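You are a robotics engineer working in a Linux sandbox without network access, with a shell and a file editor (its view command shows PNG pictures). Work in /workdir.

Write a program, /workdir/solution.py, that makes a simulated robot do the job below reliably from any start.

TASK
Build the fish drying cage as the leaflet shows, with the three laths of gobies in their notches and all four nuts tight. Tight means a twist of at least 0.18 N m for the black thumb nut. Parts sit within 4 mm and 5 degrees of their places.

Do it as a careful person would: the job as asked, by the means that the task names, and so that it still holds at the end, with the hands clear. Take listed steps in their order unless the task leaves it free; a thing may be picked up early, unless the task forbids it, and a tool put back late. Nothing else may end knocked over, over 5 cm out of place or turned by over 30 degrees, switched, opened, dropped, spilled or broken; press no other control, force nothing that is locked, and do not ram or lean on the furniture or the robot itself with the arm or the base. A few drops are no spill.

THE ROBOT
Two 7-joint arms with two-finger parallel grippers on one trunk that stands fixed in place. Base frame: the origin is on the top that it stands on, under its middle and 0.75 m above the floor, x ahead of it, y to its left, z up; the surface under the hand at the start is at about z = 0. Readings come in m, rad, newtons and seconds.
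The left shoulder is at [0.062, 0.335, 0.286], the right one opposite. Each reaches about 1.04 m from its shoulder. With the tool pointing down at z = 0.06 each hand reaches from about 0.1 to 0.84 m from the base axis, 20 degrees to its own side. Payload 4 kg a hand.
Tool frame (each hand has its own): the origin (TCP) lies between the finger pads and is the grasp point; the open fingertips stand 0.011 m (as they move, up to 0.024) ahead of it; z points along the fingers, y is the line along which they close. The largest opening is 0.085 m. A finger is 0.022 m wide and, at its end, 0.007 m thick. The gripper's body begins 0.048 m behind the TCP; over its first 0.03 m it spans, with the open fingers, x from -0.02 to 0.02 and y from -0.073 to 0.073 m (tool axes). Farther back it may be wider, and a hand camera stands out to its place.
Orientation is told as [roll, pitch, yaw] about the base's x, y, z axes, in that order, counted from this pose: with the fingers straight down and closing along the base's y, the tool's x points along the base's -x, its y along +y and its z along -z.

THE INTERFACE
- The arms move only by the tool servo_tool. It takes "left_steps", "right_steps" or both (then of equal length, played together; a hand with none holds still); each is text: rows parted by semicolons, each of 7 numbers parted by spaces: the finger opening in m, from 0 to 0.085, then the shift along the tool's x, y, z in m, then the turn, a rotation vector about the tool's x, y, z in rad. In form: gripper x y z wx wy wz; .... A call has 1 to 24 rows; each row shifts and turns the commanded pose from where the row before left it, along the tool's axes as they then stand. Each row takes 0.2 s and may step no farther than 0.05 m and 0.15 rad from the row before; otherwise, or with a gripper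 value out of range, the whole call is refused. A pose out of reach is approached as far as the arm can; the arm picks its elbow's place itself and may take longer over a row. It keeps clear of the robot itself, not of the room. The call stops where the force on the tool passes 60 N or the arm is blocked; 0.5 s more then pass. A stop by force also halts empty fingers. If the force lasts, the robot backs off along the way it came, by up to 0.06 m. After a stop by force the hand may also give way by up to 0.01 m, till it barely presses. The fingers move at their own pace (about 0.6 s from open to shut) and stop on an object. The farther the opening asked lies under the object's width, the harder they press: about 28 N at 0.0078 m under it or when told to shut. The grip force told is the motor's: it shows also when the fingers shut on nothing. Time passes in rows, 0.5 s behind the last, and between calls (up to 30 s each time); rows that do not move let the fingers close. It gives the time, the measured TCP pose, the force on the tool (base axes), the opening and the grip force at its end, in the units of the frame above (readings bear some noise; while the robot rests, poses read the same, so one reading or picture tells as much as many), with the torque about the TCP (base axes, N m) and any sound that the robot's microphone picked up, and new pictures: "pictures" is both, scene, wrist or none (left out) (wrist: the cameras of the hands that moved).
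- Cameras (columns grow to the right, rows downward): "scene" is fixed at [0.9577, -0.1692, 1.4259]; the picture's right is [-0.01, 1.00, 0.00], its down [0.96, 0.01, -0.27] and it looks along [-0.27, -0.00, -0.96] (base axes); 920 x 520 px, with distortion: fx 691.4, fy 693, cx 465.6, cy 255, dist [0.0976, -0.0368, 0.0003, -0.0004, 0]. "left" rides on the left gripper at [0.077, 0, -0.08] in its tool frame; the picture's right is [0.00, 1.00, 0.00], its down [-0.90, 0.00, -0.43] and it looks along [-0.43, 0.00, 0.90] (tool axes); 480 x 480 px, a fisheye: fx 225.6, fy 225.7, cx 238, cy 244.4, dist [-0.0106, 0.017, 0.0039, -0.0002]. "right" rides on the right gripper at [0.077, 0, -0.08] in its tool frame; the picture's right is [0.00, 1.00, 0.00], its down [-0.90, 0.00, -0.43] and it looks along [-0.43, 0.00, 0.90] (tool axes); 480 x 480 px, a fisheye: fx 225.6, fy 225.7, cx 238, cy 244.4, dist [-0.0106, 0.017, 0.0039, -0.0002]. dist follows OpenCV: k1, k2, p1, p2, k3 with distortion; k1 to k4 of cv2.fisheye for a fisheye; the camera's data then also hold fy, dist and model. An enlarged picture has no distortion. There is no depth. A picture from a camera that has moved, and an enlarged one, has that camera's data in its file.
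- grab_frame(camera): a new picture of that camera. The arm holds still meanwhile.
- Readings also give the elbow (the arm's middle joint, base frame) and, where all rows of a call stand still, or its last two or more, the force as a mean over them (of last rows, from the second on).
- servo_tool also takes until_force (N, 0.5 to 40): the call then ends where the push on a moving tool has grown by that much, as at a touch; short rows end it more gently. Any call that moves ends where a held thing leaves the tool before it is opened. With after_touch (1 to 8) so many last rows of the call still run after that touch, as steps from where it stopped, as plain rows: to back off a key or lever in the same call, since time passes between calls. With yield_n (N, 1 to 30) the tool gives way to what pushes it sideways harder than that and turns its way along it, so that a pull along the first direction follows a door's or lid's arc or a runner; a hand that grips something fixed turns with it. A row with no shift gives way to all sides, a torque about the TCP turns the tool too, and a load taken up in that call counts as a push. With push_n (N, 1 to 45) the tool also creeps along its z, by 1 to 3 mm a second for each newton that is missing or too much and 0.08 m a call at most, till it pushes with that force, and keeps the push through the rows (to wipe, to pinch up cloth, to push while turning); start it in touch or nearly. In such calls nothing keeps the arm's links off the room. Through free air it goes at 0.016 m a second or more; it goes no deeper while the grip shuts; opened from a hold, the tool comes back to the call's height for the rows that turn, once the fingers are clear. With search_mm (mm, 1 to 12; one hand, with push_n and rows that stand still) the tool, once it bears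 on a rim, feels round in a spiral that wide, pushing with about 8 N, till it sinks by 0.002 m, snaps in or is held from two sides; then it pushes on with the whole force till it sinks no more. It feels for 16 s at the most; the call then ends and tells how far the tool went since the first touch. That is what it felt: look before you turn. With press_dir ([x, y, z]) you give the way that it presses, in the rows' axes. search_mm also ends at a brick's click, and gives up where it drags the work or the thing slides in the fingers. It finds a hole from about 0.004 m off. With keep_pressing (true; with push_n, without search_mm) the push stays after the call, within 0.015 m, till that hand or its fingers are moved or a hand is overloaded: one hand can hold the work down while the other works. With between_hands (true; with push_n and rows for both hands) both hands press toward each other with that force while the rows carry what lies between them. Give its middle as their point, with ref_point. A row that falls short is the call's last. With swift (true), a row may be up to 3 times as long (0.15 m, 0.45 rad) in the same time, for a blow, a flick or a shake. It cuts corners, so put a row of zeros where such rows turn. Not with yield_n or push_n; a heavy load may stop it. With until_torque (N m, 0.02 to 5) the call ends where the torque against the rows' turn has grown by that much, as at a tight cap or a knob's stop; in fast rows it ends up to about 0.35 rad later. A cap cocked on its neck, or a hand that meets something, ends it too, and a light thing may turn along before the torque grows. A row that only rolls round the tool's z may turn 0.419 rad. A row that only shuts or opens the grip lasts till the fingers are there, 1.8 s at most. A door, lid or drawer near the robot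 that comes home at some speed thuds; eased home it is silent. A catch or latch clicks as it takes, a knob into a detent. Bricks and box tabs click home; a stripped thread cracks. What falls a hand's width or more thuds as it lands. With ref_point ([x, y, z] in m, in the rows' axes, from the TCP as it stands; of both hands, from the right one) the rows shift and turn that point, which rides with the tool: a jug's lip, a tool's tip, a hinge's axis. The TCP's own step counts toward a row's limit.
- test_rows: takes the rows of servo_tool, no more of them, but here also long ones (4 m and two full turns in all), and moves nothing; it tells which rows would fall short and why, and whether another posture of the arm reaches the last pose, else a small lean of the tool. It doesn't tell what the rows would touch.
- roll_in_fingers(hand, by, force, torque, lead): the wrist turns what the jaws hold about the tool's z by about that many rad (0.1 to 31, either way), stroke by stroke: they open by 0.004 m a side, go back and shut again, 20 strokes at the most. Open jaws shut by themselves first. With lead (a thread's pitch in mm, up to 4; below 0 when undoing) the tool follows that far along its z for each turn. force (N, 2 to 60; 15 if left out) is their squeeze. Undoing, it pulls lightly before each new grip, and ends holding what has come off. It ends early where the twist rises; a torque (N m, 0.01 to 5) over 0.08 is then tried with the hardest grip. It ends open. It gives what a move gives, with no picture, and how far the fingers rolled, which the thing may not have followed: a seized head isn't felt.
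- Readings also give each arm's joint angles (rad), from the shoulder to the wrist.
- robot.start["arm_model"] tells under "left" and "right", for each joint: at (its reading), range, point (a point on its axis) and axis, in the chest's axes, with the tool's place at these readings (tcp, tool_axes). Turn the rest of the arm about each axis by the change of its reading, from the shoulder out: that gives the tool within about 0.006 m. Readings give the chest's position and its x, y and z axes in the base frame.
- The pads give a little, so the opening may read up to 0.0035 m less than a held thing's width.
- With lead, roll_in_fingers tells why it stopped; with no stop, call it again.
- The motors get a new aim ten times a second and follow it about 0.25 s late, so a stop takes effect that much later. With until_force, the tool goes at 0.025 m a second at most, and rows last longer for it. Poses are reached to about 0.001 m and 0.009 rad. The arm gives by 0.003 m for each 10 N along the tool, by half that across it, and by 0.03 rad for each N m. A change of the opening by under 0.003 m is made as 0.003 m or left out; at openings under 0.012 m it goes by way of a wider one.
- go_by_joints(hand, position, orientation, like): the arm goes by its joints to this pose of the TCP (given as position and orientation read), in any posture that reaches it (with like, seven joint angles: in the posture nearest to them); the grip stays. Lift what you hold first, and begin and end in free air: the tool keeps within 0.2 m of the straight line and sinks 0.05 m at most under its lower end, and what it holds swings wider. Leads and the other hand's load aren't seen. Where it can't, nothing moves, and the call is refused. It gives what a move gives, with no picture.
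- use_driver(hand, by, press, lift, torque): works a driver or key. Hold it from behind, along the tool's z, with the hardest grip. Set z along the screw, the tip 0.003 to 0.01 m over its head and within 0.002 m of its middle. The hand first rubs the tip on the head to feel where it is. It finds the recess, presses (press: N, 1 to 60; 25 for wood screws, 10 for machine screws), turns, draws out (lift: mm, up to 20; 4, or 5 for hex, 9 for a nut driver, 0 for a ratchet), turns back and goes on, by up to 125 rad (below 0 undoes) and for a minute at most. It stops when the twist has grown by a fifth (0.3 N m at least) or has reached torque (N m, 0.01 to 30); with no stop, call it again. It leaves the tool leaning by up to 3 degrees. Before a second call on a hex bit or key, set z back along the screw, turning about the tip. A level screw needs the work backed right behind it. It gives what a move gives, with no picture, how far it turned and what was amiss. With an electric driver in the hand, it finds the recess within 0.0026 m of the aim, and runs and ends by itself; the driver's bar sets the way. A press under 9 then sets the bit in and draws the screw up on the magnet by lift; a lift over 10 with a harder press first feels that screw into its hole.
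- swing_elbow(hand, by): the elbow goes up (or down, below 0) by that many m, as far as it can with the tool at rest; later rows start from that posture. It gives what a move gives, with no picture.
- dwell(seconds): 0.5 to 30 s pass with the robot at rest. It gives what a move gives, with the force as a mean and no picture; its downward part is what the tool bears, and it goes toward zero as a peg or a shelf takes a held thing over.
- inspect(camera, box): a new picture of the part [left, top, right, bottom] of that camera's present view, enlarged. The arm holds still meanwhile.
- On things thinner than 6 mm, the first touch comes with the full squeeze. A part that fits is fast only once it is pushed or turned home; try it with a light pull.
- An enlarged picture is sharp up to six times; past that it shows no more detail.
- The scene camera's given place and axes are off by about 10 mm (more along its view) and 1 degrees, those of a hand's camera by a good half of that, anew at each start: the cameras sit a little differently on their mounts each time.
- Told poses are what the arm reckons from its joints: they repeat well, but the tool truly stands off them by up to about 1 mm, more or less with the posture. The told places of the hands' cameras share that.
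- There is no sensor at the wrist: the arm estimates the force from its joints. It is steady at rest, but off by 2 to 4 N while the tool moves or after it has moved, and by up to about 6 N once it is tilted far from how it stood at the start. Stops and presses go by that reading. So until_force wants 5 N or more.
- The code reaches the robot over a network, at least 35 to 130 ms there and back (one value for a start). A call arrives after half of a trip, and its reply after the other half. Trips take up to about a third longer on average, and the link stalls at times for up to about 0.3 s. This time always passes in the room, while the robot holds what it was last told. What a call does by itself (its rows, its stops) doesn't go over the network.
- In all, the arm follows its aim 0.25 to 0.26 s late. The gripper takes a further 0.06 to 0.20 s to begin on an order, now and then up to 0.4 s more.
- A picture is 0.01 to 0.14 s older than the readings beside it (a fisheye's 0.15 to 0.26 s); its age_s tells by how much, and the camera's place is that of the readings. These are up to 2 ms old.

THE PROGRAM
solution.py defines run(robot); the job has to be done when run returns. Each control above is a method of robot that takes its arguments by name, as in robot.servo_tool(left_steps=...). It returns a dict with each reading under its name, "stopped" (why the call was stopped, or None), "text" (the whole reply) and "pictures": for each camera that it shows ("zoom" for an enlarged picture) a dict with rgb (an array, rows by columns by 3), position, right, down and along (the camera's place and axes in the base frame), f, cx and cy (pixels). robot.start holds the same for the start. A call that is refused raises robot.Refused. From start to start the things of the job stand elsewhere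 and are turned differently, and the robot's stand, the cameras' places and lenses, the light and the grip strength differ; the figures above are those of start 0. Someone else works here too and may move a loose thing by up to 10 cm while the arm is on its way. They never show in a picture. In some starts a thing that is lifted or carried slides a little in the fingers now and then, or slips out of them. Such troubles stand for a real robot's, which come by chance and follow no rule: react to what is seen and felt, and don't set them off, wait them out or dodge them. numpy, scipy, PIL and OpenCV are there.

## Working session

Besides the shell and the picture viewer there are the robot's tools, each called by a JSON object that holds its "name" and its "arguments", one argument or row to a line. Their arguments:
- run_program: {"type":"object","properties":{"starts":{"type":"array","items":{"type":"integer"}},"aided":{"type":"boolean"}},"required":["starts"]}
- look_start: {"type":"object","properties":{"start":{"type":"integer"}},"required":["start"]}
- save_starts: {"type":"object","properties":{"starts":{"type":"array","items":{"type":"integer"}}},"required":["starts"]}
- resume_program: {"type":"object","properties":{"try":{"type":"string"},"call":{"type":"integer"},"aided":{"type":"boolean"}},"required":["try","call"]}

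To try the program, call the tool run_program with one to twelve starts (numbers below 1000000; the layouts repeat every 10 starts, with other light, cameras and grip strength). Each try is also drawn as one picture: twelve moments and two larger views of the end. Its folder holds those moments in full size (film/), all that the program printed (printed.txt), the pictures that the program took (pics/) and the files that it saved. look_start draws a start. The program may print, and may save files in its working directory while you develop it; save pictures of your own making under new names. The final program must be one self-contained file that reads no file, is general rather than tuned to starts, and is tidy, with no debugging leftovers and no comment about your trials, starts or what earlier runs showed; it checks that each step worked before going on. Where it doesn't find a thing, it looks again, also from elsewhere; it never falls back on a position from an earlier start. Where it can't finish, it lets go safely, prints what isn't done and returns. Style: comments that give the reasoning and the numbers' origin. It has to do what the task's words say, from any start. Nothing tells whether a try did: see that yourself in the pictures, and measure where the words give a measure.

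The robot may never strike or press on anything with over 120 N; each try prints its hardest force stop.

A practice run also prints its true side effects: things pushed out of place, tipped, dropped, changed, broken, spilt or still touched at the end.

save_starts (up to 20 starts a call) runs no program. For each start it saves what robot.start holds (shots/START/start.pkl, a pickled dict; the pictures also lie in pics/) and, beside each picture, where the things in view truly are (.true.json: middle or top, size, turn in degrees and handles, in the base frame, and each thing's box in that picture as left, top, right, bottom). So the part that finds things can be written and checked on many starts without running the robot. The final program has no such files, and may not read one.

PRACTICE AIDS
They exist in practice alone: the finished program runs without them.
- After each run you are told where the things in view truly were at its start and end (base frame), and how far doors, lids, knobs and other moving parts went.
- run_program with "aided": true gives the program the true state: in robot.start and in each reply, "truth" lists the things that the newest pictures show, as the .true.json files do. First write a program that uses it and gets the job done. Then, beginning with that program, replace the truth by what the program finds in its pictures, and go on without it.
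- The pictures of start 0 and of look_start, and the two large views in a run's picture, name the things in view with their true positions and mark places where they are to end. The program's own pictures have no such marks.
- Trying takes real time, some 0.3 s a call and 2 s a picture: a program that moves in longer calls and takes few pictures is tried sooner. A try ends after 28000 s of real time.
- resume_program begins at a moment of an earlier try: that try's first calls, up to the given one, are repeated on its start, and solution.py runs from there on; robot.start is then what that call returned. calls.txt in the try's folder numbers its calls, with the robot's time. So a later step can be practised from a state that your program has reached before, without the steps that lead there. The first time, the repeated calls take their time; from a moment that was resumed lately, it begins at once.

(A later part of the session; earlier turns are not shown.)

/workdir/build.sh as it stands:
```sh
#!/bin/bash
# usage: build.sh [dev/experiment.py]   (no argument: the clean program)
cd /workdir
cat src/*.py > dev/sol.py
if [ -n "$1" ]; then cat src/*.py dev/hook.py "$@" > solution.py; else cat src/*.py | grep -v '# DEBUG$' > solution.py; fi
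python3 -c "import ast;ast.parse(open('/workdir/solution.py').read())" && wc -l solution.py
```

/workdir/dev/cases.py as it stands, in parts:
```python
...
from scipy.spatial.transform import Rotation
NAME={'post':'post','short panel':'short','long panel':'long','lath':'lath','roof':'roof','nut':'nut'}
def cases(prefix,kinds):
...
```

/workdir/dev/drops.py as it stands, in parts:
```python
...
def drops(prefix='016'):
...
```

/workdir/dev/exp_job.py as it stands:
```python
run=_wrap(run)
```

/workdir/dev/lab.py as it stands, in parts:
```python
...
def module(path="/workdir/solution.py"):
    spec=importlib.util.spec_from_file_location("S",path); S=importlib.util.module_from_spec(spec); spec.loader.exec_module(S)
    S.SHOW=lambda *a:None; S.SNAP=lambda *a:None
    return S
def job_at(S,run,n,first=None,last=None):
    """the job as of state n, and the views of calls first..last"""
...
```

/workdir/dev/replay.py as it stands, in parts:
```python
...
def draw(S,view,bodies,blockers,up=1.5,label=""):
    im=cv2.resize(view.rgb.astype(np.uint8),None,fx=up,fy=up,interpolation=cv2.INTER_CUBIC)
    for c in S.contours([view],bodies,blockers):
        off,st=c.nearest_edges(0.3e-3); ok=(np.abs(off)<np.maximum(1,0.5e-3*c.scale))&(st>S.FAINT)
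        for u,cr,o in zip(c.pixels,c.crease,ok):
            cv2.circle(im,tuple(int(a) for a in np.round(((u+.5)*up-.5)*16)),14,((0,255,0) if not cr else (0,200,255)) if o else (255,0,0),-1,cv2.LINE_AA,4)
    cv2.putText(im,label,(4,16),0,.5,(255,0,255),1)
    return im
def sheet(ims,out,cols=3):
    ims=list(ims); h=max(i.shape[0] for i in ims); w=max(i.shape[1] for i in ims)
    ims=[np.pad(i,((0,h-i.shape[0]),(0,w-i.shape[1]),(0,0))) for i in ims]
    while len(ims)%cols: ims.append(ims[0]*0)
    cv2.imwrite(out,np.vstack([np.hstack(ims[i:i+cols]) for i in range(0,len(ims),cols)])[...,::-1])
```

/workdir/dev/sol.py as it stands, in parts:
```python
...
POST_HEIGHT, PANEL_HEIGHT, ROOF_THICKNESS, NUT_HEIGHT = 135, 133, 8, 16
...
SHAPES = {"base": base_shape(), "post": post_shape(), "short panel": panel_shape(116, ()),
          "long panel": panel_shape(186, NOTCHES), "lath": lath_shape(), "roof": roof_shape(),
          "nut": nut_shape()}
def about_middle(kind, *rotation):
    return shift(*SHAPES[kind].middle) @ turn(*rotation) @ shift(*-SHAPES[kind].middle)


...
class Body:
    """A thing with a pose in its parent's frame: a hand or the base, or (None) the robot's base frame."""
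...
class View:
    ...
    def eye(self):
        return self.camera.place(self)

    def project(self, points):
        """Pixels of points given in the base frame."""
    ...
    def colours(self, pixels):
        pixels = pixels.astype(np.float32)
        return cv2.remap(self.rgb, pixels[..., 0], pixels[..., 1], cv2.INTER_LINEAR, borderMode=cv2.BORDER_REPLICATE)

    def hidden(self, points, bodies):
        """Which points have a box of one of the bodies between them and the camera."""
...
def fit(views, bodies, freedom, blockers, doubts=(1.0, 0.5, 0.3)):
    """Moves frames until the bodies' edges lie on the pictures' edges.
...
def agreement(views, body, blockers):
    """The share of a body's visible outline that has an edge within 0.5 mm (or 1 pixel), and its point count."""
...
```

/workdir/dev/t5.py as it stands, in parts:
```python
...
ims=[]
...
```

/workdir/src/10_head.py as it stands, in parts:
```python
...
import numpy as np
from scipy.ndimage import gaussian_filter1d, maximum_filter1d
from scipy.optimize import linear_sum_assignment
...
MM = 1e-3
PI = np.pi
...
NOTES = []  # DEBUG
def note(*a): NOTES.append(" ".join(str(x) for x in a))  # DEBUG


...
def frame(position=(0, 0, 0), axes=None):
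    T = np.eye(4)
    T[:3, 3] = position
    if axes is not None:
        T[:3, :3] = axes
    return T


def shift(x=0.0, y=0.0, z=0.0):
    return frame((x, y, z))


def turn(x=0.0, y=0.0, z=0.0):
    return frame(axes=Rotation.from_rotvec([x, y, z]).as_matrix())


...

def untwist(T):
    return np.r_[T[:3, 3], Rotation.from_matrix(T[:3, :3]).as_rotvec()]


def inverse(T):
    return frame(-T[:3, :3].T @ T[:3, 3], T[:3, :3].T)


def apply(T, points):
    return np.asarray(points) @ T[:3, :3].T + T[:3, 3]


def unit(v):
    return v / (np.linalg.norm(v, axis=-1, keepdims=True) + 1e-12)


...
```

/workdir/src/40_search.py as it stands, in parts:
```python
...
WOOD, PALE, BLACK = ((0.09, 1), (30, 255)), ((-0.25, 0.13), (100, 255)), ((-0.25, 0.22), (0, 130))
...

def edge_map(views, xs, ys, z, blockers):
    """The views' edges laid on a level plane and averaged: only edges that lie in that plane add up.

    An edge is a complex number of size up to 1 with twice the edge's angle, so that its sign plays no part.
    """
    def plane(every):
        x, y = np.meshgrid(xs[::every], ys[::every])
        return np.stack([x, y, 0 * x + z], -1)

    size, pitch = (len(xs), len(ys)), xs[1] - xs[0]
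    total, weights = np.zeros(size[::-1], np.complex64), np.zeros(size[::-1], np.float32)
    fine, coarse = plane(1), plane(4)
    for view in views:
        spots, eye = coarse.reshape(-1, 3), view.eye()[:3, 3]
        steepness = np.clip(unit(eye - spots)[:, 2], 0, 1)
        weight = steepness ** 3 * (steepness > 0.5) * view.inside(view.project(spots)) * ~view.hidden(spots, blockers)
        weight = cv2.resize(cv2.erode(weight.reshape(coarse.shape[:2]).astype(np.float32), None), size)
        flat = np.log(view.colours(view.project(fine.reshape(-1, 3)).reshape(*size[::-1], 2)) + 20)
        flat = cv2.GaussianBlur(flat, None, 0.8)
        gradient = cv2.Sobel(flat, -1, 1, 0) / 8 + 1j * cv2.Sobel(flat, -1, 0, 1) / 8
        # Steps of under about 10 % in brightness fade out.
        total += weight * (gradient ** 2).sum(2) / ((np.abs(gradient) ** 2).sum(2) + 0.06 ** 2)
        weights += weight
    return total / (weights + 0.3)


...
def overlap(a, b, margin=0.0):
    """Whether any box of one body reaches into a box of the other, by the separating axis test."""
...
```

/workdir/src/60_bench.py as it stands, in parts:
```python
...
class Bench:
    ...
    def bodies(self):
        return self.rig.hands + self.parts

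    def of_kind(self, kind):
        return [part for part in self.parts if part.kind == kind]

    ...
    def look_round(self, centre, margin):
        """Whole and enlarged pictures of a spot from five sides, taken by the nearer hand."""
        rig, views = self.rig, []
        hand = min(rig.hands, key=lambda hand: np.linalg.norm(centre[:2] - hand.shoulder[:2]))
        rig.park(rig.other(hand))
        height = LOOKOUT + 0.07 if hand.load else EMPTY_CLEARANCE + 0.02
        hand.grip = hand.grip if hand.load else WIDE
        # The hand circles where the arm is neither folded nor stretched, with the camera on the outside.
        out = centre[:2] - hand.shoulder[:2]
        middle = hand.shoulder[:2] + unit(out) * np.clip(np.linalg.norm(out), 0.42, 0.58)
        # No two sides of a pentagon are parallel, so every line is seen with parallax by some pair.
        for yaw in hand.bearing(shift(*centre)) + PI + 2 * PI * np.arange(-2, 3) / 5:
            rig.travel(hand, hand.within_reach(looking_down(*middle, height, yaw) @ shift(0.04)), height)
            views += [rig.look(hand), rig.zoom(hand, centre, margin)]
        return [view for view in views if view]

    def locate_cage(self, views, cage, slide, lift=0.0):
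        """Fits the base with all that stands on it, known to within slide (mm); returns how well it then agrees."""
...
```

```bash
cd /workdir; cat > src/45_stray.py <<'E'


# ---------------------------------------------------------------- finding a part that lies anyhow

class Chart:
    """The pictures from one place, projected on the table's plane, with the edges that border on one colour."""

    SIZE = 660  # pixels, one a millimetre

    def __init__(self, views, centre, kind, hands):
        self.eye, self.corner = views[0].eye()[:3, 3].astype(np.float32), (centre[:2] - self.SIZE / 2 * MM).astype(np.float32)
        spots = self.spots(np.stack(np.meshgrid(*[np.arange(self.SIZE)] * 2), -1))
        picture, seen = np.zeros(spots.shape, np.float32), np.zeros(spots.shape[:2], bool)
        for view in sorted(views, key=lambda view: view.focal[0]):
            pixels = view.project(spots.reshape(-1, 3))
            inside = view.inside(pixels).reshape(seen.shape)
            picture[inside] = view.colours(pixels.reshape(*seen.shape, 2))[inside]
            seen |= inside
        coarse = spots[::6, ::6]
        fingers = views[0].hidden(coarse.reshape(-1, 3), hands).reshape(coarse.shape[:2])
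        self.seen = cv2.erode(seen * np.kron(~fingers, np.ones((6, 6), np.uint8)), None, iterations=4)
        self.flat = cv2.GaussianBlur(np.log(picture + 20), None, 0.8)
        self.near = cv2.dilate(coloured(kind, cv2.blur(picture, (3, 3))).astype(np.uint8), None, iterations=4) * self.seen
        self.edges = (edge_field(self.flat, 0.04) * self.near).astype(np.complex64)

    def spots(self, pixels):
        return np.concatenate([self.corner + pixels * MM, 0 * pixels[..., :1]], -1)

    def cells(self, points):
        """The rows and columns at which points appear."""
        ray = points - self.eye
        place = (self.eye[:2] - self.corner - ray[..., :2] * self.eye[2] / np.minimum(ray[..., 2:], -0.02)) / MM
        place = np.clip(place + 0.5, 0, self.SIZE - 1).astype(int)
        return place[..., 1], place[..., 0]

    def support(self, points, tangents):
        """How clearly an edge runs through each point in the given direction, from 0 to 1."""
        ray = points - self.eye
        way = tangents[..., :2] * ray[..., 2:] - ray[..., :2] * tangents[..., 2:]
        x, y, edge = way[..., 0], way[..., 1], self.edges[self.cells(points)]
        return np.maximum((edge.real * (y * y - x * x) - edge.imag * 2 * x * y) / (x * x + y * y + 1e-9), 0)

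    def segments(self):
        """The rays to both ends of every straight edge of 20 mm or more, in brightness or in hue."""
        found = []
        for plane in (80 * self.flat.mean(2) - 220, 128 + 120 * (self.flat[..., 0] - self.flat[..., 2])):
            lines = cv2.createLineSegmentDetector().detect(np.clip(plane, 0, 255).astype(np.uint8))[0]
            found += [] if lines is None else list(lines.reshape(-1, 2, 2))
        ends = self.spots(np.reshape(found, (-1, 2, 2)))
        keep = (np.linalg.norm(ends[:, 1] - ends[:, 0], axis=1) > 0.02) & (self.near[self.cells(ends.mean(1))] > 0)
        return ends[keep] - self.eye


class Scene:
    """Charts of one spot from several places, and the space that the known parts leave free."""

    CELL, CELLS = 2 * MM, np.array([330, 330, 150])

    def __init__(self, views, centre, kind, known):
        hands = [body for body in known if body.kind == "hand"]
        stations = itertools.groupby(views, key=lambda view: view.hands[view.camera.parent])
        self.charts = [Chart(list(group), centre, kind, hands) for _, group in stations]
        self.kind, self.corner = kind, np.r_[self.charts[0].corner, -4 * MM].astype(np.float32)
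        self.space = np.pad(np.ones(self.CELLS - 2, bool), 1)
        for body in known:
            for low, high in body.shape.boxes if body not in hands else ():
                grid = np.stack(np.meshgrid(*(np.arange(a - 0.5 * MM, b + 1.2 * MM, 1.2 * MM) for a, b in zip(low, high))), -1)
                self.space[self.cells(apply(body.place(), grid))] = False

    def cells(self, points):
        return tuple(np.moveaxis(np.clip((points - self.corner) / self.CELL, 0, self.CELLS - 1).astype(int), -1, 0))

    def support(self, points, tangents):
        return sum(chart.support(points, tangents) for chart in self.charts) / len(self.charts) * self.space[self.cells(points)]

    def lines(self, longest, count):
        """The clearest straight edges in space that belong to no known part, as pairs of ends."""
        found, rays = [], [chart.segments() for chart in self.charts]
        for (a, own), (b, other) in itertools.permutations(zip(self.charts, rays), 2):
            # An edge's ends are where its rays meet the plane through its image in another chart.
            normals = np.cross(other[:, 0], other[:, 1])
            depth = (normals @ (b.eye - a.eye))[None, :, None] / (np.einsum("iek,jk->ije", own, normals) + 1e-12)
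            i, j = np.nonzero(((depth > 0.25) & (depth < 1.01)).all(2))
            ends = a.eye + depth[i, j, :, None] * own[i]
            between = np.cross(ends.mean(1) - b.eye, other[j].transpose(1, 0, 2))
            found.append(ends[(between[0] * between[1]).sum(1) < 0])
        ends = np.vstack(found).astype(np.float32)
        way = ends[:, 1:] - ends[:, :1]
        length = np.linalg.norm(way[:, 0], axis=1)
        clear = self.support(ends[:, :1] + np.linspace(0.05, 0.95, 12, dtype=np.float32)[:, None] * way, way).mean(1)
        merit = (clear - 0.25) * np.sqrt(length) * (length > 0.02) * (length < longest + 0.01)
        lines = []
        while len(lines) < count and merit.max(initial=0) > 0:
            start, end = ends[merit.argmax()]
            lines.append((start, end))
            aside = np.linalg.norm(np.cross(ends - start, unit(end - start)), axis=2).max(1)
            merit[(aside < 3 * MM) & (np.linalg.norm(ends.mean(1) - (start + end) / 2, axis=1) < np.linalg.norm(end - start) / 2)] = 0
        return lines

    def dark_spots(self, count):
        """The places in space that are darker than their surroundings in most charts, over a nut's breadth."""
        heights, layers = np.arange(0.008, 0.2, 0.005), []
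        spots = self.charts[0].spots(np.stack(np.meshgrid(*[np.arange(0, Chart.SIZE, 3)] * 2), -1))
        shades = [np.where(chart.seen, chart.flat.mean(2), np.median(chart.flat)) for chart in self.charts]
        for height in heights:
            shade = np.median([s[chart.cells(spots + (0, 0, height))] for s, chart in zip(shades, self.charts)], axis=0)
            layers.append(cv2.GaussianBlur(shade, None, 6) - cv2.GaussianBlur(shade, None, 2.5))
        places = spots + heights[:, None, None, None] * (0, 0, 1)
        darkness = np.array(layers) * self.space[self.cells(places)]
        peaks = np.where(darkness == maximum_filter(darkness, (5, 7, 7)), darkness, 0)
        return places.reshape(-1, 3)[np.argsort(-peaks, axis=None)[:count]]

    def rate(self, poses, count):
        """The mean support for so many of a part's edge points, in each of these poses."""
        shape, scores = SHAPES[self.kind], []
        some = np.linspace(0, len(shape.points) - 1, count).astype(int)
        points, tangents, *faces = (v[some].astype(np.float32) for v in (shape.points, shape.tangent, shape.face_a, shape.face_b))
        for T in np.array_split(poses.astype(np.float32), len(poses) * count // 50000 + 1):
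            axes, origin = T[:, :3, :3].transpose(0, 2, 1), T[:, None, :3, 3]
            places, ways = points @ axes + origin, tangents @ axes
            free, total, shown = self.space[self.cells(places)], 0, 0
            for chart in self.charts:
                lens = ((chart.eye - origin) @ T[:, :3, :3])[:, 0]
                facing = np.maximum(*(lens @ face.T - (points * face).sum(1) for face in faces)) > 0
                total, shown = total + (chart.support(places, ways) * facing * free).sum(1), shown + facing.sum(1)
            scores.append(total / shown)
        return np.concatenate(scores)

    def best(self, poses, count, points):
        poses = poses[(poses[:, 2, :3] @ SHAPES[self.kind].corners.T + poses[:, 2, 3:]).min(1) > -0.015]
        return poses[np.argsort(-self.rate(poses, points))[:count]] if len(poses) else poses

    def candidates(self):
        """Likely poses of a part, best first."""
        shape, random = SHAPES[self.kind], np.random.default_rng(0)
        centred = shift(*shape.middle)
        if self.kind == "nut":
            turns = motions(0, Rotation.random(150, 0).as_rotvec()) @ inverse(centred)
            guesses = [shift(*spot) @ turns for spot in self.dark_spots(25)]
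        else:
            guesses = [poses_on(shape, *line) for line in self.lines(np.ptp(shape.corners, axis=0).max(), 40)]
        poses = np.vstack([np.zeros((0, 4, 4))] + [self.best(self.best(group, 200, 24), 4, 96) for group in guesses])
        if not len(poses):
            return poses
        for spread in (4, 3, 2, 2, 1.5, 1, 1, 0.7):  # mm; each pose climbs by trying small changes
            changes = random.normal(size=(2, 50, 3)) * spread * MM * (random.random((2, 50, 3)) < 0.5)
            changes[:, 0] = 0
            tries = poses[:, None] @ (centred @ motions(changes[0], changes[1] / turning_radii(shape)) @ inverse(centred))
            scores = self.rate(tries.reshape(-1, 4, 4), 96).reshape(len(poses), -1)
            keep = np.argsort(-scores.max(1))[:max(24, len(poses) * 2 // 3)]
            poses = tries[keep, scores.argmax(1)[keep]]
        note("   cands", scores.max(1)[keep][:8] * 100)  # DEBUG
        return poses


def turning_radii(shape):
    """How far a shape's edges lie from each of its axes."""
    return np.array([np.linalg.norm(np.cross(shape.points - shape.middle, axis), axis=1).max() for axis in np.eye(3)])


def frame_on(start, end):
    """A frame at one end of a line, with its z toward the other."""
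    z = unit(end - start)
    x = unit(np.cross(z, np.eye(3)[np.abs(z).argmin()]))
    return frame(start, np.c_[x, np.cross(z, x), z])


def poses_on(shape, start, end):
    """All poses that lay a long edge of the shape along a line, flush at one end, rolled in steps of 3 mm."""
    poses = [np.zeros((0, 4, 4))]
    for edge in np.flatnonzero(np.bincount(shape.edge_id) > max(60, np.linalg.norm(end - start) / MM - 12)):
        ends = shape.points[shape.edge_id == edge][[0, -1]]
        radius = np.linalg.norm(np.cross(shape.points - ends[0], unit(ends[1] - ends[0])), axis=1).max()
        rolls = motions(0, np.arange(0, 2 * PI, 3 * MM / radius)[:, None] * (0, 0, 1))
        poses += [frame_on(*line) @ rolls @ inverse(frame_on(*own)) for line in ((start, end), (end, start)) for own in (ends, ends[::-1])]
    return np.vstack(poses)


def look_alikes(kind):
    """The turns after which a part fills nearly the same space."""
    if kind == "post":
        return [about_middle(kind, 0, 0, k * PI / 2) for k in range(4)]
    if kind == "lath":
        return [shift(z=0.5 * MM) @ turn(x=k * PI / 2) @ shift(z=-0.5 * MM) for k in range(4)]
    middle = {"nut": 10.2, "roof": ROOF_THICKNESS / 2}.get(kind, PANEL_HEIGHT / 2) * MM
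    return [np.eye(4), shift(z=2 * middle) @ turn(x=PI)][:1 if kind == "short panel" else 2]


def best_fit(views, kind, poses, known):
    """Fits a part from each of these poses; returns the best agreement and its pose."""
    results = [(0.0, None)]
    for pose in poses:
        middle = Body("frame", pose @ shift(*SHAPES[kind].middle))
        body = Body(kind, shift(*-SHAPES[kind].middle), middle)
        fit(views, [body], {middle: np.r_[3, 3, 3, 3 / turning_radii(body.shape)]}, known + [body], (1.5, 1.0, 0.7, 0.5, 0.3))
        # The boxes fill the bores, so a part on a rod seems to reach into the base.
        if not any(overlap(body, other, -2.5 * MM) for other in known if other.kind not in ("hand", "base")):
            share, count = agreement(views, body, known + [body])
            results.append((share * min(count / 100, 1), body.place()))
    note("   fits", np.array([r[0] for r in results[1:]]) * 100)  # DEBUG
    return max(results, key=lambda result: result[0])


def find_stray(views, centre, kind, known):
    """The agreement and pose of the likeliest part of a kind that is not yet known, however it lies."""
    distinct = []
    for pose in Scene(views, centre, kind, known).candidates():
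        corners = apply(pose, SHAPES[kind].corners)
        if len(distinct) < 6 and all(np.linalg.norm(corners[:, None] - other, axis=2).min(1).max() > 3 * MM for _, other in distinct):
            distinct.append((pose, corners))
    share, pose = best_fit(views, kind, [pose for pose, _ in distinct], known)
    return best_fit(views, kind, [pose @ T for T in look_alikes(kind)], known) if share else (share, pose)
E
python3 - <<'E'
def sub(path, old, new):
    s=open(path).read(); assert s.count(old)==1,(path,old,s.count(old)); open(path,'w').write(s.replace(old,new))
sub('src/10_head.py','from scipy.ndimage import gaussian_filter1d, maximum_filter1d','from scipy.ndimage import gaussian_filter1d, maximum_filter, maximum_filter1d')
sub('src/10_head.py','''def untwist(T):''','''def motions(shifts, turns):
    """Many motions at once, from their shifts and rotation vectors."""
    T = np.tile(np.eye(4), (len(turns), 1, 1))
    T[:, :3, :3], T[:, :3, 3] = Rotation.from_rotvec(turns).as_matrix(), shifts
    return T


def untwist(T):''')
F='src/40_search.py'
sub(F,'''def edge_map(views, xs, ys, z, blockers):
    """The views' edges laid on a level plane and averaged: only edges that lie in that plane add up.

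    An edge is a complex number of size up to 1 with twice the edge's angle, so that its sign plays no part.
    """
''','''def coloured(kind, rgb):
    warmth, brightness = (rgb[..., 0] - rgb[..., 2]) / (rgb[..., 0] + rgb[..., 2] + 1), rgb.mean(-1)
    (cold, warm), (dark, bright) = {"roof": PALE, "nut": BLACK}.get(kind, WOOD)
    return (cold <= warmth) & (warmth <= warm) & (dark <= brightness) & (brightness <= bright)


def edge_field(flat, faint):
    """Edges as complex numbers of size up to 1 with twice their angle, so that their sign plays no part.

    flat holds the logarithms of the colours; gradients under faint fade out.
    """
    gradient = cv2.Sobel(flat, -1, 1, 0) / 8 + 1j * cv2.Sobel(flat, -1, 0, 1) / 8
    return (gradient ** 2).sum(2) / ((np.abs(gradient) ** 2).sum(2) + faint ** 2)


def edge_map(views, xs, ys, z, blockers):
    """The views' edges laid on a level plane and averaged: only edges that lie in that plane add up."""
''')
sub(F,'''        flat = cv2.GaussianBlur(flat, None, 0.8)
        gradient = cv2.Sobel(flat, -1, 1, 0) / 8 + 1j * cv2.Sobel(flat, -1, 0, 1) / 8
        # Steps of under about 10 % in brightness fade out.
        total += weight * (gradient ** 2).sum(2) / ((np.abs(gradient) ** 2).sum(2) + 0.06 ** 2)
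''','''        total += weight * edge_field(cv2.GaussianBlur(flat, None, 0.8), 0.06)  # a step of about 10 % in brightness
''')
B='src/60_bench.py'
sub(B,'''        return [view for view in views if view]

    def locate_cage''','''        return self.steadied([view for view in views if view])

    def steadied(self, views):
        """With the wrist wound far, the told pose is off by up to 1 mm and 7 mrad; the known parts correct that."""
        fit(views, self.parts, {view.hands[view.camera.parent]: (1, 1, 1, 4, 4, 4) for view in views}, self.bodies(), (1.5, 1, 0.7, 0.5))
        return views

    def locate_cage''')
E
./build.sh dev/exp_job.py; cat > dev/t11.py <<'E'
from drops import *
import time
from cases import NAME
S=module(); np.set_printoptions(precision=0,suppress=True,linewidth=200)
D=drops(sys.argv[3] if sys.argv[3:] else '016'); kinds=sys.argv[1].split(','); ims=[]
sel=[j for j,d in enumerate(D) if d['kind'] in kinds or str(j) in kinds]
for j in sel:
    d=D[j]; job,V=job_at(S,d['run'],d['state'],d['state']+3,d['last']); V=list(V.values()); log=job.rig.robot.log; b=job.bench
    lost=min([p for p in b.kit if p.lost and p.kind==d['kind']],key=lambda p:np.linalg.norm(p.pose[:3,3]-d['at']))
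    centre=S.apply(lost.pose,lost.shape.middle); t0=time.time(); S.NOTES.clear()
    T=[]
    for i in range(d['state'],d['last']+1): T=log[i][2].get('truth') or T
    T={}
    for i in range(d['state'],d['last']+1):
        for x in log[i][2].get('truth') or []:
            if NAME[d['kind']] in x['name']: T[tuple(x['centre'])]=x
    b.steadied(V)
    share,pose=S.find_stray(V,centre,d['kind'],b.bodies())
    new=[x for x in T.values() if all(np.linalg.norm(S.apply(p.place(),p.shape.middle)-x['centre'])>0.004 for p in b.of_kind(d['kind']))]
    if pose is None: print(j,d['kind'],'none',[(x['centre'],x['tilt']) for x in new]); continue
    body=S.Body(d['kind'],pose); mid=S.apply(pose,body.shape.middle)
    x=min(new,key=lambda x:np.linalg.norm(mid-x['centre'])) if new else None
    print(j,d['run'][-2:],d['kind'],'%.2f'%share,'tilt %.0f'%np.degrees(np.arccos(np.clip(pose[2,2],-1,1))),x and (x['tilt'],np.array(x['centre'])*1e3,(mid-x['centre'])*1e3),'%.0fs'%(time.time()-t0),*[' '.join(n.split()) for n in S.NOTES if len(sys.argv)>2 and sys.argv[2]=='v'],flush=True)
    v=max(V,key=lambda v:v.focal[0]*v.inside(v.project(S.apply(pose,body.shape.corners))).all()); im=draw(S,v,[body],b.bodies()+[body],2)
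    c=np.clip(v.project(mid)[0]*2,190,960-190).astype(int); im=im[c[1]-190:c[1]+190,c[0]-190:c[0]+190].copy(); cv2.putText(im,f"{j} {share:.2f}",(4,16),0,.6,(255,0,255),2); ims.append(im)
sheet(ims,'/tmp/f_%s.png'%kinds[0].replace(' ',''),5)
E
cd dev; (python3 t11.py post q > /tmp/o1 2>&1 &  python3 t11.py "nut,lath,roof" v > /tmp/o2 2>&1; wait); cat /tmp/o1 /tmp/o2 | sed 's/array//g' | cut -c1-230
```

```text
2159 solution.py
0 40 post 0.92 tilt 90 (90, ([ 695., -317.,   20.]), ([-1., -1., -1.])) 12s
1 40 post 0.94 tilt 90 (90, ([ 695., -317.,   20.]), ([-1., -1., -0.])) 11s
3 41 post 0.89 tilt 90 (90, ([ 595., -133.,   20.]), ([ 0.,  0., -0.])) 11s
4 41 post 0.89 tilt 90 (90, ([ 595., -133.,   20.]), ([-1., -0., -0.])) 9s
9 42 post 0.92 tilt 90 (90, ([670.,  85.,  20.]), ([-0.,  0., -1.])) 11s
10 42 post 0.91 tilt 90 (90, ([670.,  85.,  20.]), ([-0.,  0., -1.])) 9s
14 43 post 0.90 tilt 79 (101, ([ 709., -118.,   19.]), ([ 0.,  0., -1.])) 11s
15 43 post 0.94 tilt 93 (92, ([657., -40.,  27.]), ([1., 1., 0.])) 11s
19 44 post 0.90 tilt 90 (90, ([ 634., -334.,   20.]), ([ 0.,  1., -1.])) 10s
20 44 post 0.92 tilt 90 (90, ([317.,  35.,  12.]), ([ 0.,  0., -0.])) 8s
25 45 post 0.92 tilt 95 (94, ([ 406., -221.,   44.]), ([-1., -0., -1.])) 12s
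26 45 post 0.90 tilt 95 (94, ([ 406., -221.,   44.]), ([-1., -0., -0.])) 9s
31 46 post 0.95 tilt 180 (0, ([607., 130.,  76.]), ([ 0.,  0., -1.])) 9s
32 46 post 0.85 tilt 90 (90, ([645.,  32.,  20.]), ([ 0.,  0., -1.])) 9s
33 48 post 0.92 tilt 179 (1, ([ 547., -274.,  100.]), ([0., 0., 0.])) 9s
34 48 post 0.93 tilt 90 (90, ([ 685., -247.,   20.]), ([ 1., -0., -0.])) 8s
37 post none [([1.285, -0.164, -0.738], 90)]
38 49 post 0.92 tilt 90 (90, ([ 513., -258.,   44.]), ([-0., -0., -1.])) 9s
43 50 post 0.95 tilt 90 (90, ([471.,   9.,  29.]), ([ 0., -0., -1.])) 9s
44 50 post 0.95 tilt 90 (90, ([471.,   9.,  29.]), ([-0., -0., -1.])) 9s
48 post none [([1.041, 0.42, -0.738], 90)]
49 51 post 0.91 tilt 161 (19, ([609.,  39.,  82.]), ([ 0., -0., -0.])) 8s
55 52 post 0.88 tilt 90 (90, ([670., -52.,  20.]), ([-0.,  0., -1.])) 10s
56 52 post 0.90 tilt 90 (90, ([672., -46.,  20.]), ([ 0.,  1., -1.])) 8s
5 41 nut 0.64 tilt 73 (0, ([545., -36.,  36.]), ([-215.,  268.,   -2.])) 8s cands [62. 62. 61. 60. 59. 57. 57. 57.] fits [55. 54. 64. 42. 41. 54.] fits [59. 64.]
6 41 lath 0.90 tilt 0 (0, ([583., 310.,  70.]), ([-1.,  1., -0.])) 10s cands [84. 84. 83. 83. 83. 83. 83. 83.] fits [90. 90. 90. 90. 90. 90.] fits [90. 55. 67.]
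13 42 lath 0.95 tilt 27 (29, ([526., 155.,  55.]), ([-1., -1., -1.])) 9s cands [81. 81. 81. 80. 80. 79. 78. 78.] fits [94. 95. 95. 77. 72. 72.] fits [95. 69. 73. 61.]
16 43 lath 0.90 tilt 3 (3, ([583., 103.,  74.]), ([-0.,  1., -1.])) 9s cands [84. 83. 83. 82. 82. 82. 82. 82.] fits [90. 90. 90. 90. 90. 67.] fits [90. 57. 68.]
21 44 lath 0.78 tilt 17 (81, ([497., 169.,  38.]), ([-203., -129.,  -65.])) 10s cands [70. 70. 70. 70. 69. 69. 69. 69.] fits [74. 67. 72. 71. 72. 67.] fits [73. 53. 78. 65.]
22 44 nut 0.94 tilt 3 (0, ([ 670., -289.,   16.]), ([-1.,  1., -1.])) 7s cands [68. 59. 59. 57. 57. 54. 51. 50.] fits [66. 66. 66.] fits [66. 94.]
29 45 lath 0.81 tilt 56 (22, ([607.,  50.,  77.]), ([-237., -278.,  -47.])) 7s cands [70. 69. 69. 69. 69. 69. 69. 69.] fits [71. 79. 80. 71. 78. 67.] fits [81. 61. 78. 50.]
30 45 nut 0.87 tilt 5 (180, ([ 654., -239.,   16.]), ([-0.,  1., -5.])) 7s cands [70. 70. 69. 69. 55. 54. 54. 51.] fits [82. 87. 79. 85.] fits [87. 83.]
40 49 lath 0.91 tilt 3 (3, ([585., 106.,  74.]), ([-0.,  0., -2.])) 7s cands [84. 84. 84. 84. 83. 83. 83. 82.] fits [91. 91. 91. 91. 91. 91.] fits [91. 54. 66.]
41 49 nut 0.93 tilt 0 (0, ([ 666., -280.,   16.]), ([ 0., -0., -1.])) 6s cands [77. 60. 59. 59. 56. 54. 53. 53.] fits [94. 66. 66. 66.] fits [93. 67.]
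42 49 roof 0.90 tilt 123 (57, ([ 471., -122.,  148.]), ([  1.,  21., -14.])) 10s cands [55. 55. 54. 54. 54. 54. 53. 53.] fits [81. 90. 81.] fits [90. 81.]
47 lath none [([0.727, -0.148, 0.019], 94), ([0.585, 0.11, 0.07], 0)]
50 51 lath 0.91 tilt 74 (74, ([561., 133.,  65.]), ([2., 1., 0.])) 8s cands [68. 66. 65. 65. 65. 65. 64. 64.] fits [91. 90. 60. 60. 56. 50.] fits [91. 41. 62. 46.]
53 51 nut 0.55 tilt 104 (0, ([537., -53.,  36.]), ([-123., -243.,   -8.])) 6s cands [57. 53. 53. 52. 49. 49. 49. 49.] fits [57. 36. 51. 49. 53. 56.] fits [55. 52.]
54 51 roof 1.00 tilt 180 (0, ([459., 309.,  25.]), ([ -0.,   1., -25.])) 7s cands [88. 88. 88. 88. 88. 88. 88. 88.] fits [96.] fits [ 96. 100.]
```

```bash
cd /workdir; ls; wc -l src/* dev/*.py; cat build.sh; cat src/10_head.py src/20_shapes.py
```

```text
build.sh
dev
pics
runs
shots
solution.py
src
start0
    82 src/10_head.py
   242 src/20_shapes.py
   229 src/30_vision.py
   186 src/40_search.py
   212 src/45_stray.py
   216 src/50_arms.py
   163 src/60_bench.py
   258 src/70_plan.py
   163 src/75_hands.py
   315 src/80_job.py
    39 dev/base0.py
    17 dev/cam.py
    36 dev/cases.py
    26 dev/drops.py
    53 dev/exp_drop.py
     1 dev/exp_job.py
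    23 dev/exp_nut.py
    15 dev/exp_survey.py
    79 dev/g0.py
    26 dev/holds.py
    92 dev/hook.py
    18 dev/k.py
    34 dev/kin.py
    20 dev/lab.py
    14 dev/m2.py
    26 dev/m3.py
    18 dev/m4.py
    27 dev/m5.py
    24 dev/m6.py
    15 dev/m7.py
    22 dev/m8.py
   142 dev/measure.py
    14 dev/mont.py
    46 dev/replay.py
    20 dev/slide.py
  2066 dev/sol.py
    16 dev/stat.py
    15 dev/t1.py
    32 dev/t10.py
    26 dev/t11.py
     8 dev/t2.py
    22 dev/t3.py
    24 dev/t4.py
    21 dev/t5.py
    18 dev/t6.py
    11 dev/t7.py
    23 dev/t8.py
    11 dev/t9.py
    11 dev/truth.py
  5217 total
#!/bin/bash
# usage: build.sh [dev/experiment.py]   (no argument: the clean program)
cd /workdir
cat src/*.py > dev/sol.py
if [ -n "$1" ]; then cat src/*.py dev/hook.py "$@" > solution.py; else cat src/*.py | grep -v '# DEBUG$' > solution.py; fi
python3 -c "import ast;ast.parse(open('/workdir/solution.py').read())" && wc -l solution.py
"""Builds the fish drying cage with two arms, guided by the hand cameras."""
import functools
import heapq
import itertools

import cv2
import numpy as np
from scipy.ndimage import gaussian_filter1d, maximum_filter, maximum_filter1d
from scipy.optimize import linear_sum_assignment
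from scipy.spatial.transform import Rotation

MM = 1e-3
PI = np.pi
np.set_printoptions(precision=1, suppress=True, linewidth=200)  # DEBUG
NOTES = []  # DEBUG
def note(*a): NOTES.append(" ".join(str(x) for x in a))  # DEBUG


# ---------------------------------------------------------------- rigid motions (4 x 4 matrices)

def frame(position=(0, 0, 0), axes=None):
    T = np.eye(4)
    T[:3, 3] = position
    if axes is not None:
        T[:3, :3] = axes
    return T


def shift(x=0.0, y=0.0, z=0.0):
    return frame((x, y, z))


def turn(x=0.0, y=0.0, z=0.0):
    return frame(axes=Rotation.from_rotvec([x, y, z]).as_matrix())


def twist(v):
    """A shift (first three numbers) and a rotation vector (last three) as one motion."""
    return shift(*v[:3]) @ turn(*v[3:])


def motions(shifts, turns):
    """Many motions at once, from their shifts and rotation vectors."""
    T = np.tile(np.eye(4), (len(turns), 1, 1))
    T[:, :3, :3], T[:, :3, 3] = Rotation.from_rotvec(turns).as_matrix(), shifts
    return T


def untwist(T):
    return np.r_[T[:3, 3], Rotation.from_matrix(T[:3, :3]).as_rotvec()]


def inverse(T):
    return frame(-T[:3, :3].T @ T[:3, 3], T[:3, :3].T)


def apply(T, points):
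    return np.asarray(points) @ T[:3, :3].T + T[:3, 3]


def unit(v):
    return v / (np.linalg.norm(v, axis=-1, keepdims=True) + 1e-12)


def wrap(angle):
    return (angle + PI) % (2 * PI) - PI


def heading(T):
    """The direction of a frame's x axis seen from above."""
    return np.arctan2(T[1, 0], T[0, 0])


DOWN = turn(y=PI)  # the tool's axes at orientation [0, 0, 0]: fingers straight down


def looking_down(x, y, z, yaw):
    return shift(x, y, z) @ turn(z=yaw) @ DOWN


def raised(T, height):
    return shift(z=height) @ T


# ---------------------------------------------------------------- the kit's parts
# Sizes are in mm, measured by triangulation in enlarged pictures of the parts. A part's origin is the
# middle of the face that it rests on, its x runs along its length and its z points up.

class Shape:
    """Edges that a picture can show (sampled every mm), and boxes that hide or block what is behind them."""

    def __init__(self):
        self.boxes, self.rows = [], []

    def edge(self, points, tangent, face_a, face_b, radius):
        """An edge between two faces (given by their outward normals), rounded with a radius."""
        count = len(points)
        columns = [np.broadcast_to(v, (count, 3)) for v in (points, tangent, face_a, face_b)]
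        self.rows.append(np.c_[(*columns, np.full(count, radius), np.full(count, len(self.rows)), np.arange(count))])

    def line(self, start, end, face_a, face_b, radius):
        length = np.linalg.norm(end - start)
        along = np.arange(0.8 + radius, length - 0.8 - radius, 1.0)[:, None]
        self.edge(start + along * (end - start) / length, (end - start) / length, face_a, face_b, radius)

    def ring(self, centre, diameter, hole=False, radius=0.0, up=1):
        angle = np.linspace(0, 2 * PI, max(20, int(PI * diameter)), endpoint=False)
        out = np.c_[np.cos(angle), np.sin(angle), 0 * angle]
        self.edge(centre + out * diameter / 2, np.cross([0, 0, 1], out), [0, 0, up], -out if hole else out, radius)

    def rod(self, x, y, low, high, diameter):
        """A round bar has no faces: it is an edge rounded with its own radius, once for each flank."""
        for way in (1, -1):
            self.edge([(x, y, z) for z in np.arange(low, high)], [0, 0, way], [0, 0, 0], [0, 0, 0], diameter / 2)

    def prism(self, outline, low, high, radius=0.4, axes=(0, 1, 2), hole=False, foot=True):
        """An outline (anticlockwise, in the first two of the axes) drawn out along the third axis."""
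        def point(a, b, c):
            return np.array([a, b, c], float)[np.argsort(axes)]

        corners = np.array(outline, float)
        sides = unit(np.roll(corners, -1, 0) - corners)
        sign = -1 if hole else 1
        normals = [point(sign * s[1], -sign * s[0], 0) for s in sides]
        for i, (a, b) in enumerate(zip(corners, np.roll(corners, -1, 0))):
            self.line(point(*a, high), point(*b, high), point(0, 0, 1), normals[i], radius)
            if foot:
                self.line(point(*a, low), point(*b, low), point(0, 0, -1), normals[i], radius)
            if sign * (sides[i - 1, 0] * sides[i, 1] - sides[i - 1, 1] * sides[i, 0]) > 0:
                self.line(point(*a, low), point(*a, high), normals[i - 1], normals[i], radius)

    def box(self, a, b):
        self.boxes.append([np.minimum(a, b), np.maximum(a, b)])

    def block(self, length, width, low, high, radius=0.4, foot=True):
        x, y = length / 2, width / 2
        self.box((-x, -y, low), (x, y, high))
        self.prism([(-x, -y), (x, -y), (x, y), (-x, y)], low, high, radius, foot=foot)

    def finish(self):
        table = np.vstack(self.rows) if self.rows else np.zeros((0, 15))
        self.points, self.radius = table[:, 0:3] * MM, table[:, 12] * MM
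        self.tangent, self.face_a, self.face_b = table[:, 3:6], table[:, 6:9], table[:, 9:12]
        self.edge_id, self.rank = table[:, 13].astype(int), table[:, 14].astype(int)
        self.boxes = np.array(self.boxes, float) * MM
        low, high = self.boxes[:, 0].min(0), self.boxes[:, 1].max(0)
        self.corners = np.array(list(itertools.product(*zip(low, high))))
        self.middle, self.reach = (low + high) / 2, np.linalg.norm(high - low) / 2
        return self


CORNERS = [(100, 65), (-100, 65), (-100, -65), (100, -65)]  # the rods, from the base's middle
BOARD, ROD_TIP = 20, 158  # the base's thickness, and how far the rods stand above it
POST_HEIGHT, PANEL_HEIGHT, ROOF_THICKNESS, NUT_HEIGHT = 135, 133, 8, 16
NOTCHES, NOTCH_WIDTH, NOTCH_DEPTH = (55, 0, -55), 10.6, 9
RACK_HEIGHT = 107  # the laths' rack above the mat


def base_shape():
    """Its origin is the middle of the board's top, which the cage stands on."""
    s = Shape()
    s.block(244, 174, -BOARD, 0, radius=1.5)
    for x, y in CORNERS:
        # Near the board the steel mirrors the wood and shows no edge.
        s.rod(x, y, 25, ROD_TIP - 3, 6)
        s.ring((x, y, ROD_TIP), 6, radius=0.7)
        s.box((x - 2.2, y - 2.2, 0), (x + 2.2, y + 2.2, ROD_TIP))
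    return s.finish()


def post_shape():
    """24 mm square with a 7.4 mm bore; the grooves, 7.4 mm wide and 6 mm deep, face +x and +y."""
    s = Shape()
    a, g, d, h = 12, 3.7, 6, POST_HEIGHT
    s.prism([(-a, -a), (a, -a), (a, -g), (d, -g), (d, g), (a, g), (a, a), (g, a), (g, d), (-g, d), (-g, a), (-a, a)], 0, h)
    s.ring((0, 0, h), 7.4, hole=True)
    s.ring((0, 0, 0), 7.4, hole=True, up=-1)
    for low, high in (((-a, -a), (d, d)), ((d, -a), (a, -g)), ((-a, d), (-g, a)), ((g, g), (a, a))):
        s.box((*low, 0), (*high, h))
    return s.finish()


def panel_shape(length, notches):
    """A frame of 16 mm bars, 6 mm thick; a long panel's top bar is higher by the depth of its notches."""
    s = Shape()
    a, h, bar, t = length / 2, PANEL_HEIGHT, 16, 3
    floor = h - NOTCH_DEPTH if notches else h
    steps = [a] + [x + way * NOTCH_WIDTH / 2 for x in notches for way in (1, -1)] + [-a]
    top = [(a, h)]
    for right, left in zip(steps[1:-1:2], steps[2:-1:2]):
        top += [(right, h), (right, floor), (left, floor), (left, h)]
    s.prism([(-a, 0), (a, 0), *top, (-a, h)], -t, t, axes=(0, 2, 1))
    s.prism([(bar - a, bar), (a - bar, bar), (a - bar, floor - bar), (bar - a, floor - bar)], -t, t, axes=(0, 2, 1), hole=True)
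    for right, left in zip(steps[::2], steps[1::2]):
        s.box((left, -t, floor - bar), (right, t, h))
    for low, high in (((-a, floor - bar), (a, floor)), ((-a, 0), (a, bar)), ((-a, 0), (bar - a, floor)), ((a - bar, 0), (a, floor))):
        s.box((low[0], -t, low[1]), (high[0], t, high[1]))
    s.box((-a, -0.5, 0), (a, 0.5, floor))  # the gauze: edges behind it are not trusted
    return s.finish()


def lath_shape():
    """An 8 mm square bar; a shorter one under it fits between the long panels and carries four fish."""
    s = Shape()
    s.prism([(-60, -7), (60, -7), (60, 0), (73.8, 0), (73.8, 8), (-73.8, 8), (-73.8, 0), (-60, 0)], -4, 4, axes=(0, 2, 1))
    s.box((-74, -4, 0), (74, 4, 8))
    s.box((-60, -4, -7), (60, 4, 0))
    for x in (-42, -15, 15, 42):
        s.box((x - 6, -11, -98), (x + 6, 11, -15))
    return s.finish()


def roof_shape():
    s = Shape()
    s.block(244, 174, 0, ROOF_THICKNESS, radius=0.1)
    s.block(69, 15.6, ROOF_THICKNESS, 33, radius=2.5, foot=False)
    for x, y in CORNERS:
        s.ring((x, y, ROOF_THICKNESS), 9, hole=True)
    return s.finish()


def nut_shape():
    """A knurled head, 28 mm over its ribs, on a hub that goes down."""
    s = Shape()
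    s.ring((0, 0, NUT_HEIGHT), 27.6, radius=1.2)
    s.ring((0, 0, 4.5), 27.6, radius=0.6, up=-1)
    s.ring((0, 0, 0), 16.8, radius=0.3, up=-1)
    for z, up in ((NUT_HEIGHT, 1), (0, -1)):
        s.ring((0, 0, z), 6.6, hole=True, up=up)
    for x, y in ((13, 4.5), (11.4, 7.6), (9.7, 9.7), (7.6, 11.4), (4.5, 13)):
        s.box((-x, -y, 4.5), (x, y, NUT_HEIGHT))
        s.box((-0.6 * x, -0.6 * y, 0), (0.6 * x, 0.6 * y, 5.5))
    return s.finish()


def holder_shape(kind):
    """What a waiting part rests on, roughly and in that part's frame: a peg, a stand or the laths' rack."""
    s = Shape()
    if kind == "post":
        s.box((-3.5, -3.5, 0), (3.5, 3.5, 22))
    elif kind == "lath":
        for x, y in itertools.product((-66, 66), (-58, 58)):
            s.box((x - 5, 0, -8), (x + 5, 1.1 * y, 0))
            s.box((x - 5, y - 5, -RACK_HEIGHT), (x + 5, y + 5, 0))
    else:
        for x, y in itertools.product((-35, 35), (-9.5, 9.5)):
            s.box((x - 7, y - 5, 0), (x + 7, y + 5, 30))
    return s.finish()


def fingertip(opening):
    """How far the tips stand ahead of the TCP: they swing on 57 mm links, from 11 mm (open) to 24 mm."""
    return min(24 * MM, np.sqrt(0.057 ** 2 - (opening / 2 - 4.8 * MM) ** 2) - 31.8 * MM)


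@functools.cache
def gripper_shape(opening, with_camera=False):
    """The hand in its tool frame. Only the wide-open pads get edges: there they always stand alike."""
    s = Shape()
    d, tip = opening / 2 / MM, fingertip(opening) / MM
    for way in (1, -1):
        s.box((-11.5, way * (d - 0.3), tip - 38), (11.5, way * (d + 7.5), tip + 0.5))
        s.box((-8, way * (d + 7), tip - 38), (8, way * (d + 12), tip - 5))
        s.box((-20, way * max(d - 7, 1), tip - 60), (20, way * (d + 33), tip - 36))
        s.box((-20, way * max(d / 2 - 6, 1), -85), (20, way * (d / 2 + 50), tip - 50))
        if d > 42:
            # The pad's face is 22 by 37.3 mm with 5 mm corners; a pale strip runs 1.4 to 6.5 mm behind it.
            x, y, z = np.eye(3)
            s.line(-11 * x + way * d * y - 26 * z, -11 * x + way * d * y + 6 * z, -x, -way * y, 0)
            s.line(-6 * x + way * d * y + 11 * z, 6 * x + way * d * y + 11 * z, z, -way * y, 0)
            s.line(11 * x + way * (d + 1.4) * y - 26 * z, 11 * x + way * (d + 1.4) * y + 5 * z, x, x, 0)
            s.line(11 * x + way * (d + 6.5) * y - 26 * z, 11 * x + way * (d + 6.5) * y + 5 * z, x, x, 0)
            s.line(11 * x + way * (d + 1.4) * y - 26.3 * z, 11 * x + way * (d + 6.5) * y - 26.3 * z, x, x, 0)
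    s.box((-22, -40, -80), (22, 40, -47))
    s.box((-55, -55, -320), (55, 55, -80))
    if with_camera:
        s.box((20, -25, -110), (100, 25, -60))
    return s.finish()


SHAPES = {"base": base_shape(), "post": post_shape(), "short panel": panel_shape(116, ()),
          "long panel": panel_shape(186, NOTCHES), "lath": lath_shape(), "roof": roof_shape(),
          "nut": nut_shape()}


def about_middle(kind, *rotation):
    return shift(*SHAPES[kind].middle) @ turn(*rotation) @ shift(*-SHAPES[kind].middle)


# The half turns that stand a part on its head and leave it the same.
FLIPS = {"post": about_middle("post", PI / np.sqrt(2), PI / np.sqrt(2)), "short panel": about_middle("short panel", PI)}


class Body:
    """A thing with a pose in its parent's frame: a hand or the base, or (None) the robot's base frame."""

    def __init__(self, kind, pose, parent=None, shape=None):
        self.kind, self.pose, self.parent = kind, pose, parent
        self.shape = shape or SHAPES.get(kind)

    def chain(self, view=None):
        """The frames from the robot's base to this one; with a view, the hands as they stood for it."""
        link = view.hands.get(self, self) if view else self
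        return (self.parent.chain(view) if self.parent else []) + [link]

    def place(self, view=None):
        T = np.eye(4)
        for link in self.chain(view):
            T = T @ link.pose
        return T

    def attach(self, parent):
        T = self.place()
        self.parent, self.pose = parent, inverse(parent.place()) @ T if parent else T


class Part(Body):
    """A part of the kit. While it is lost, its pose only tells where to begin to look for it."""

    lost = strayed = False

    def lose(self):
        self.attach(None)
        self.lost = self.strayed = True
```

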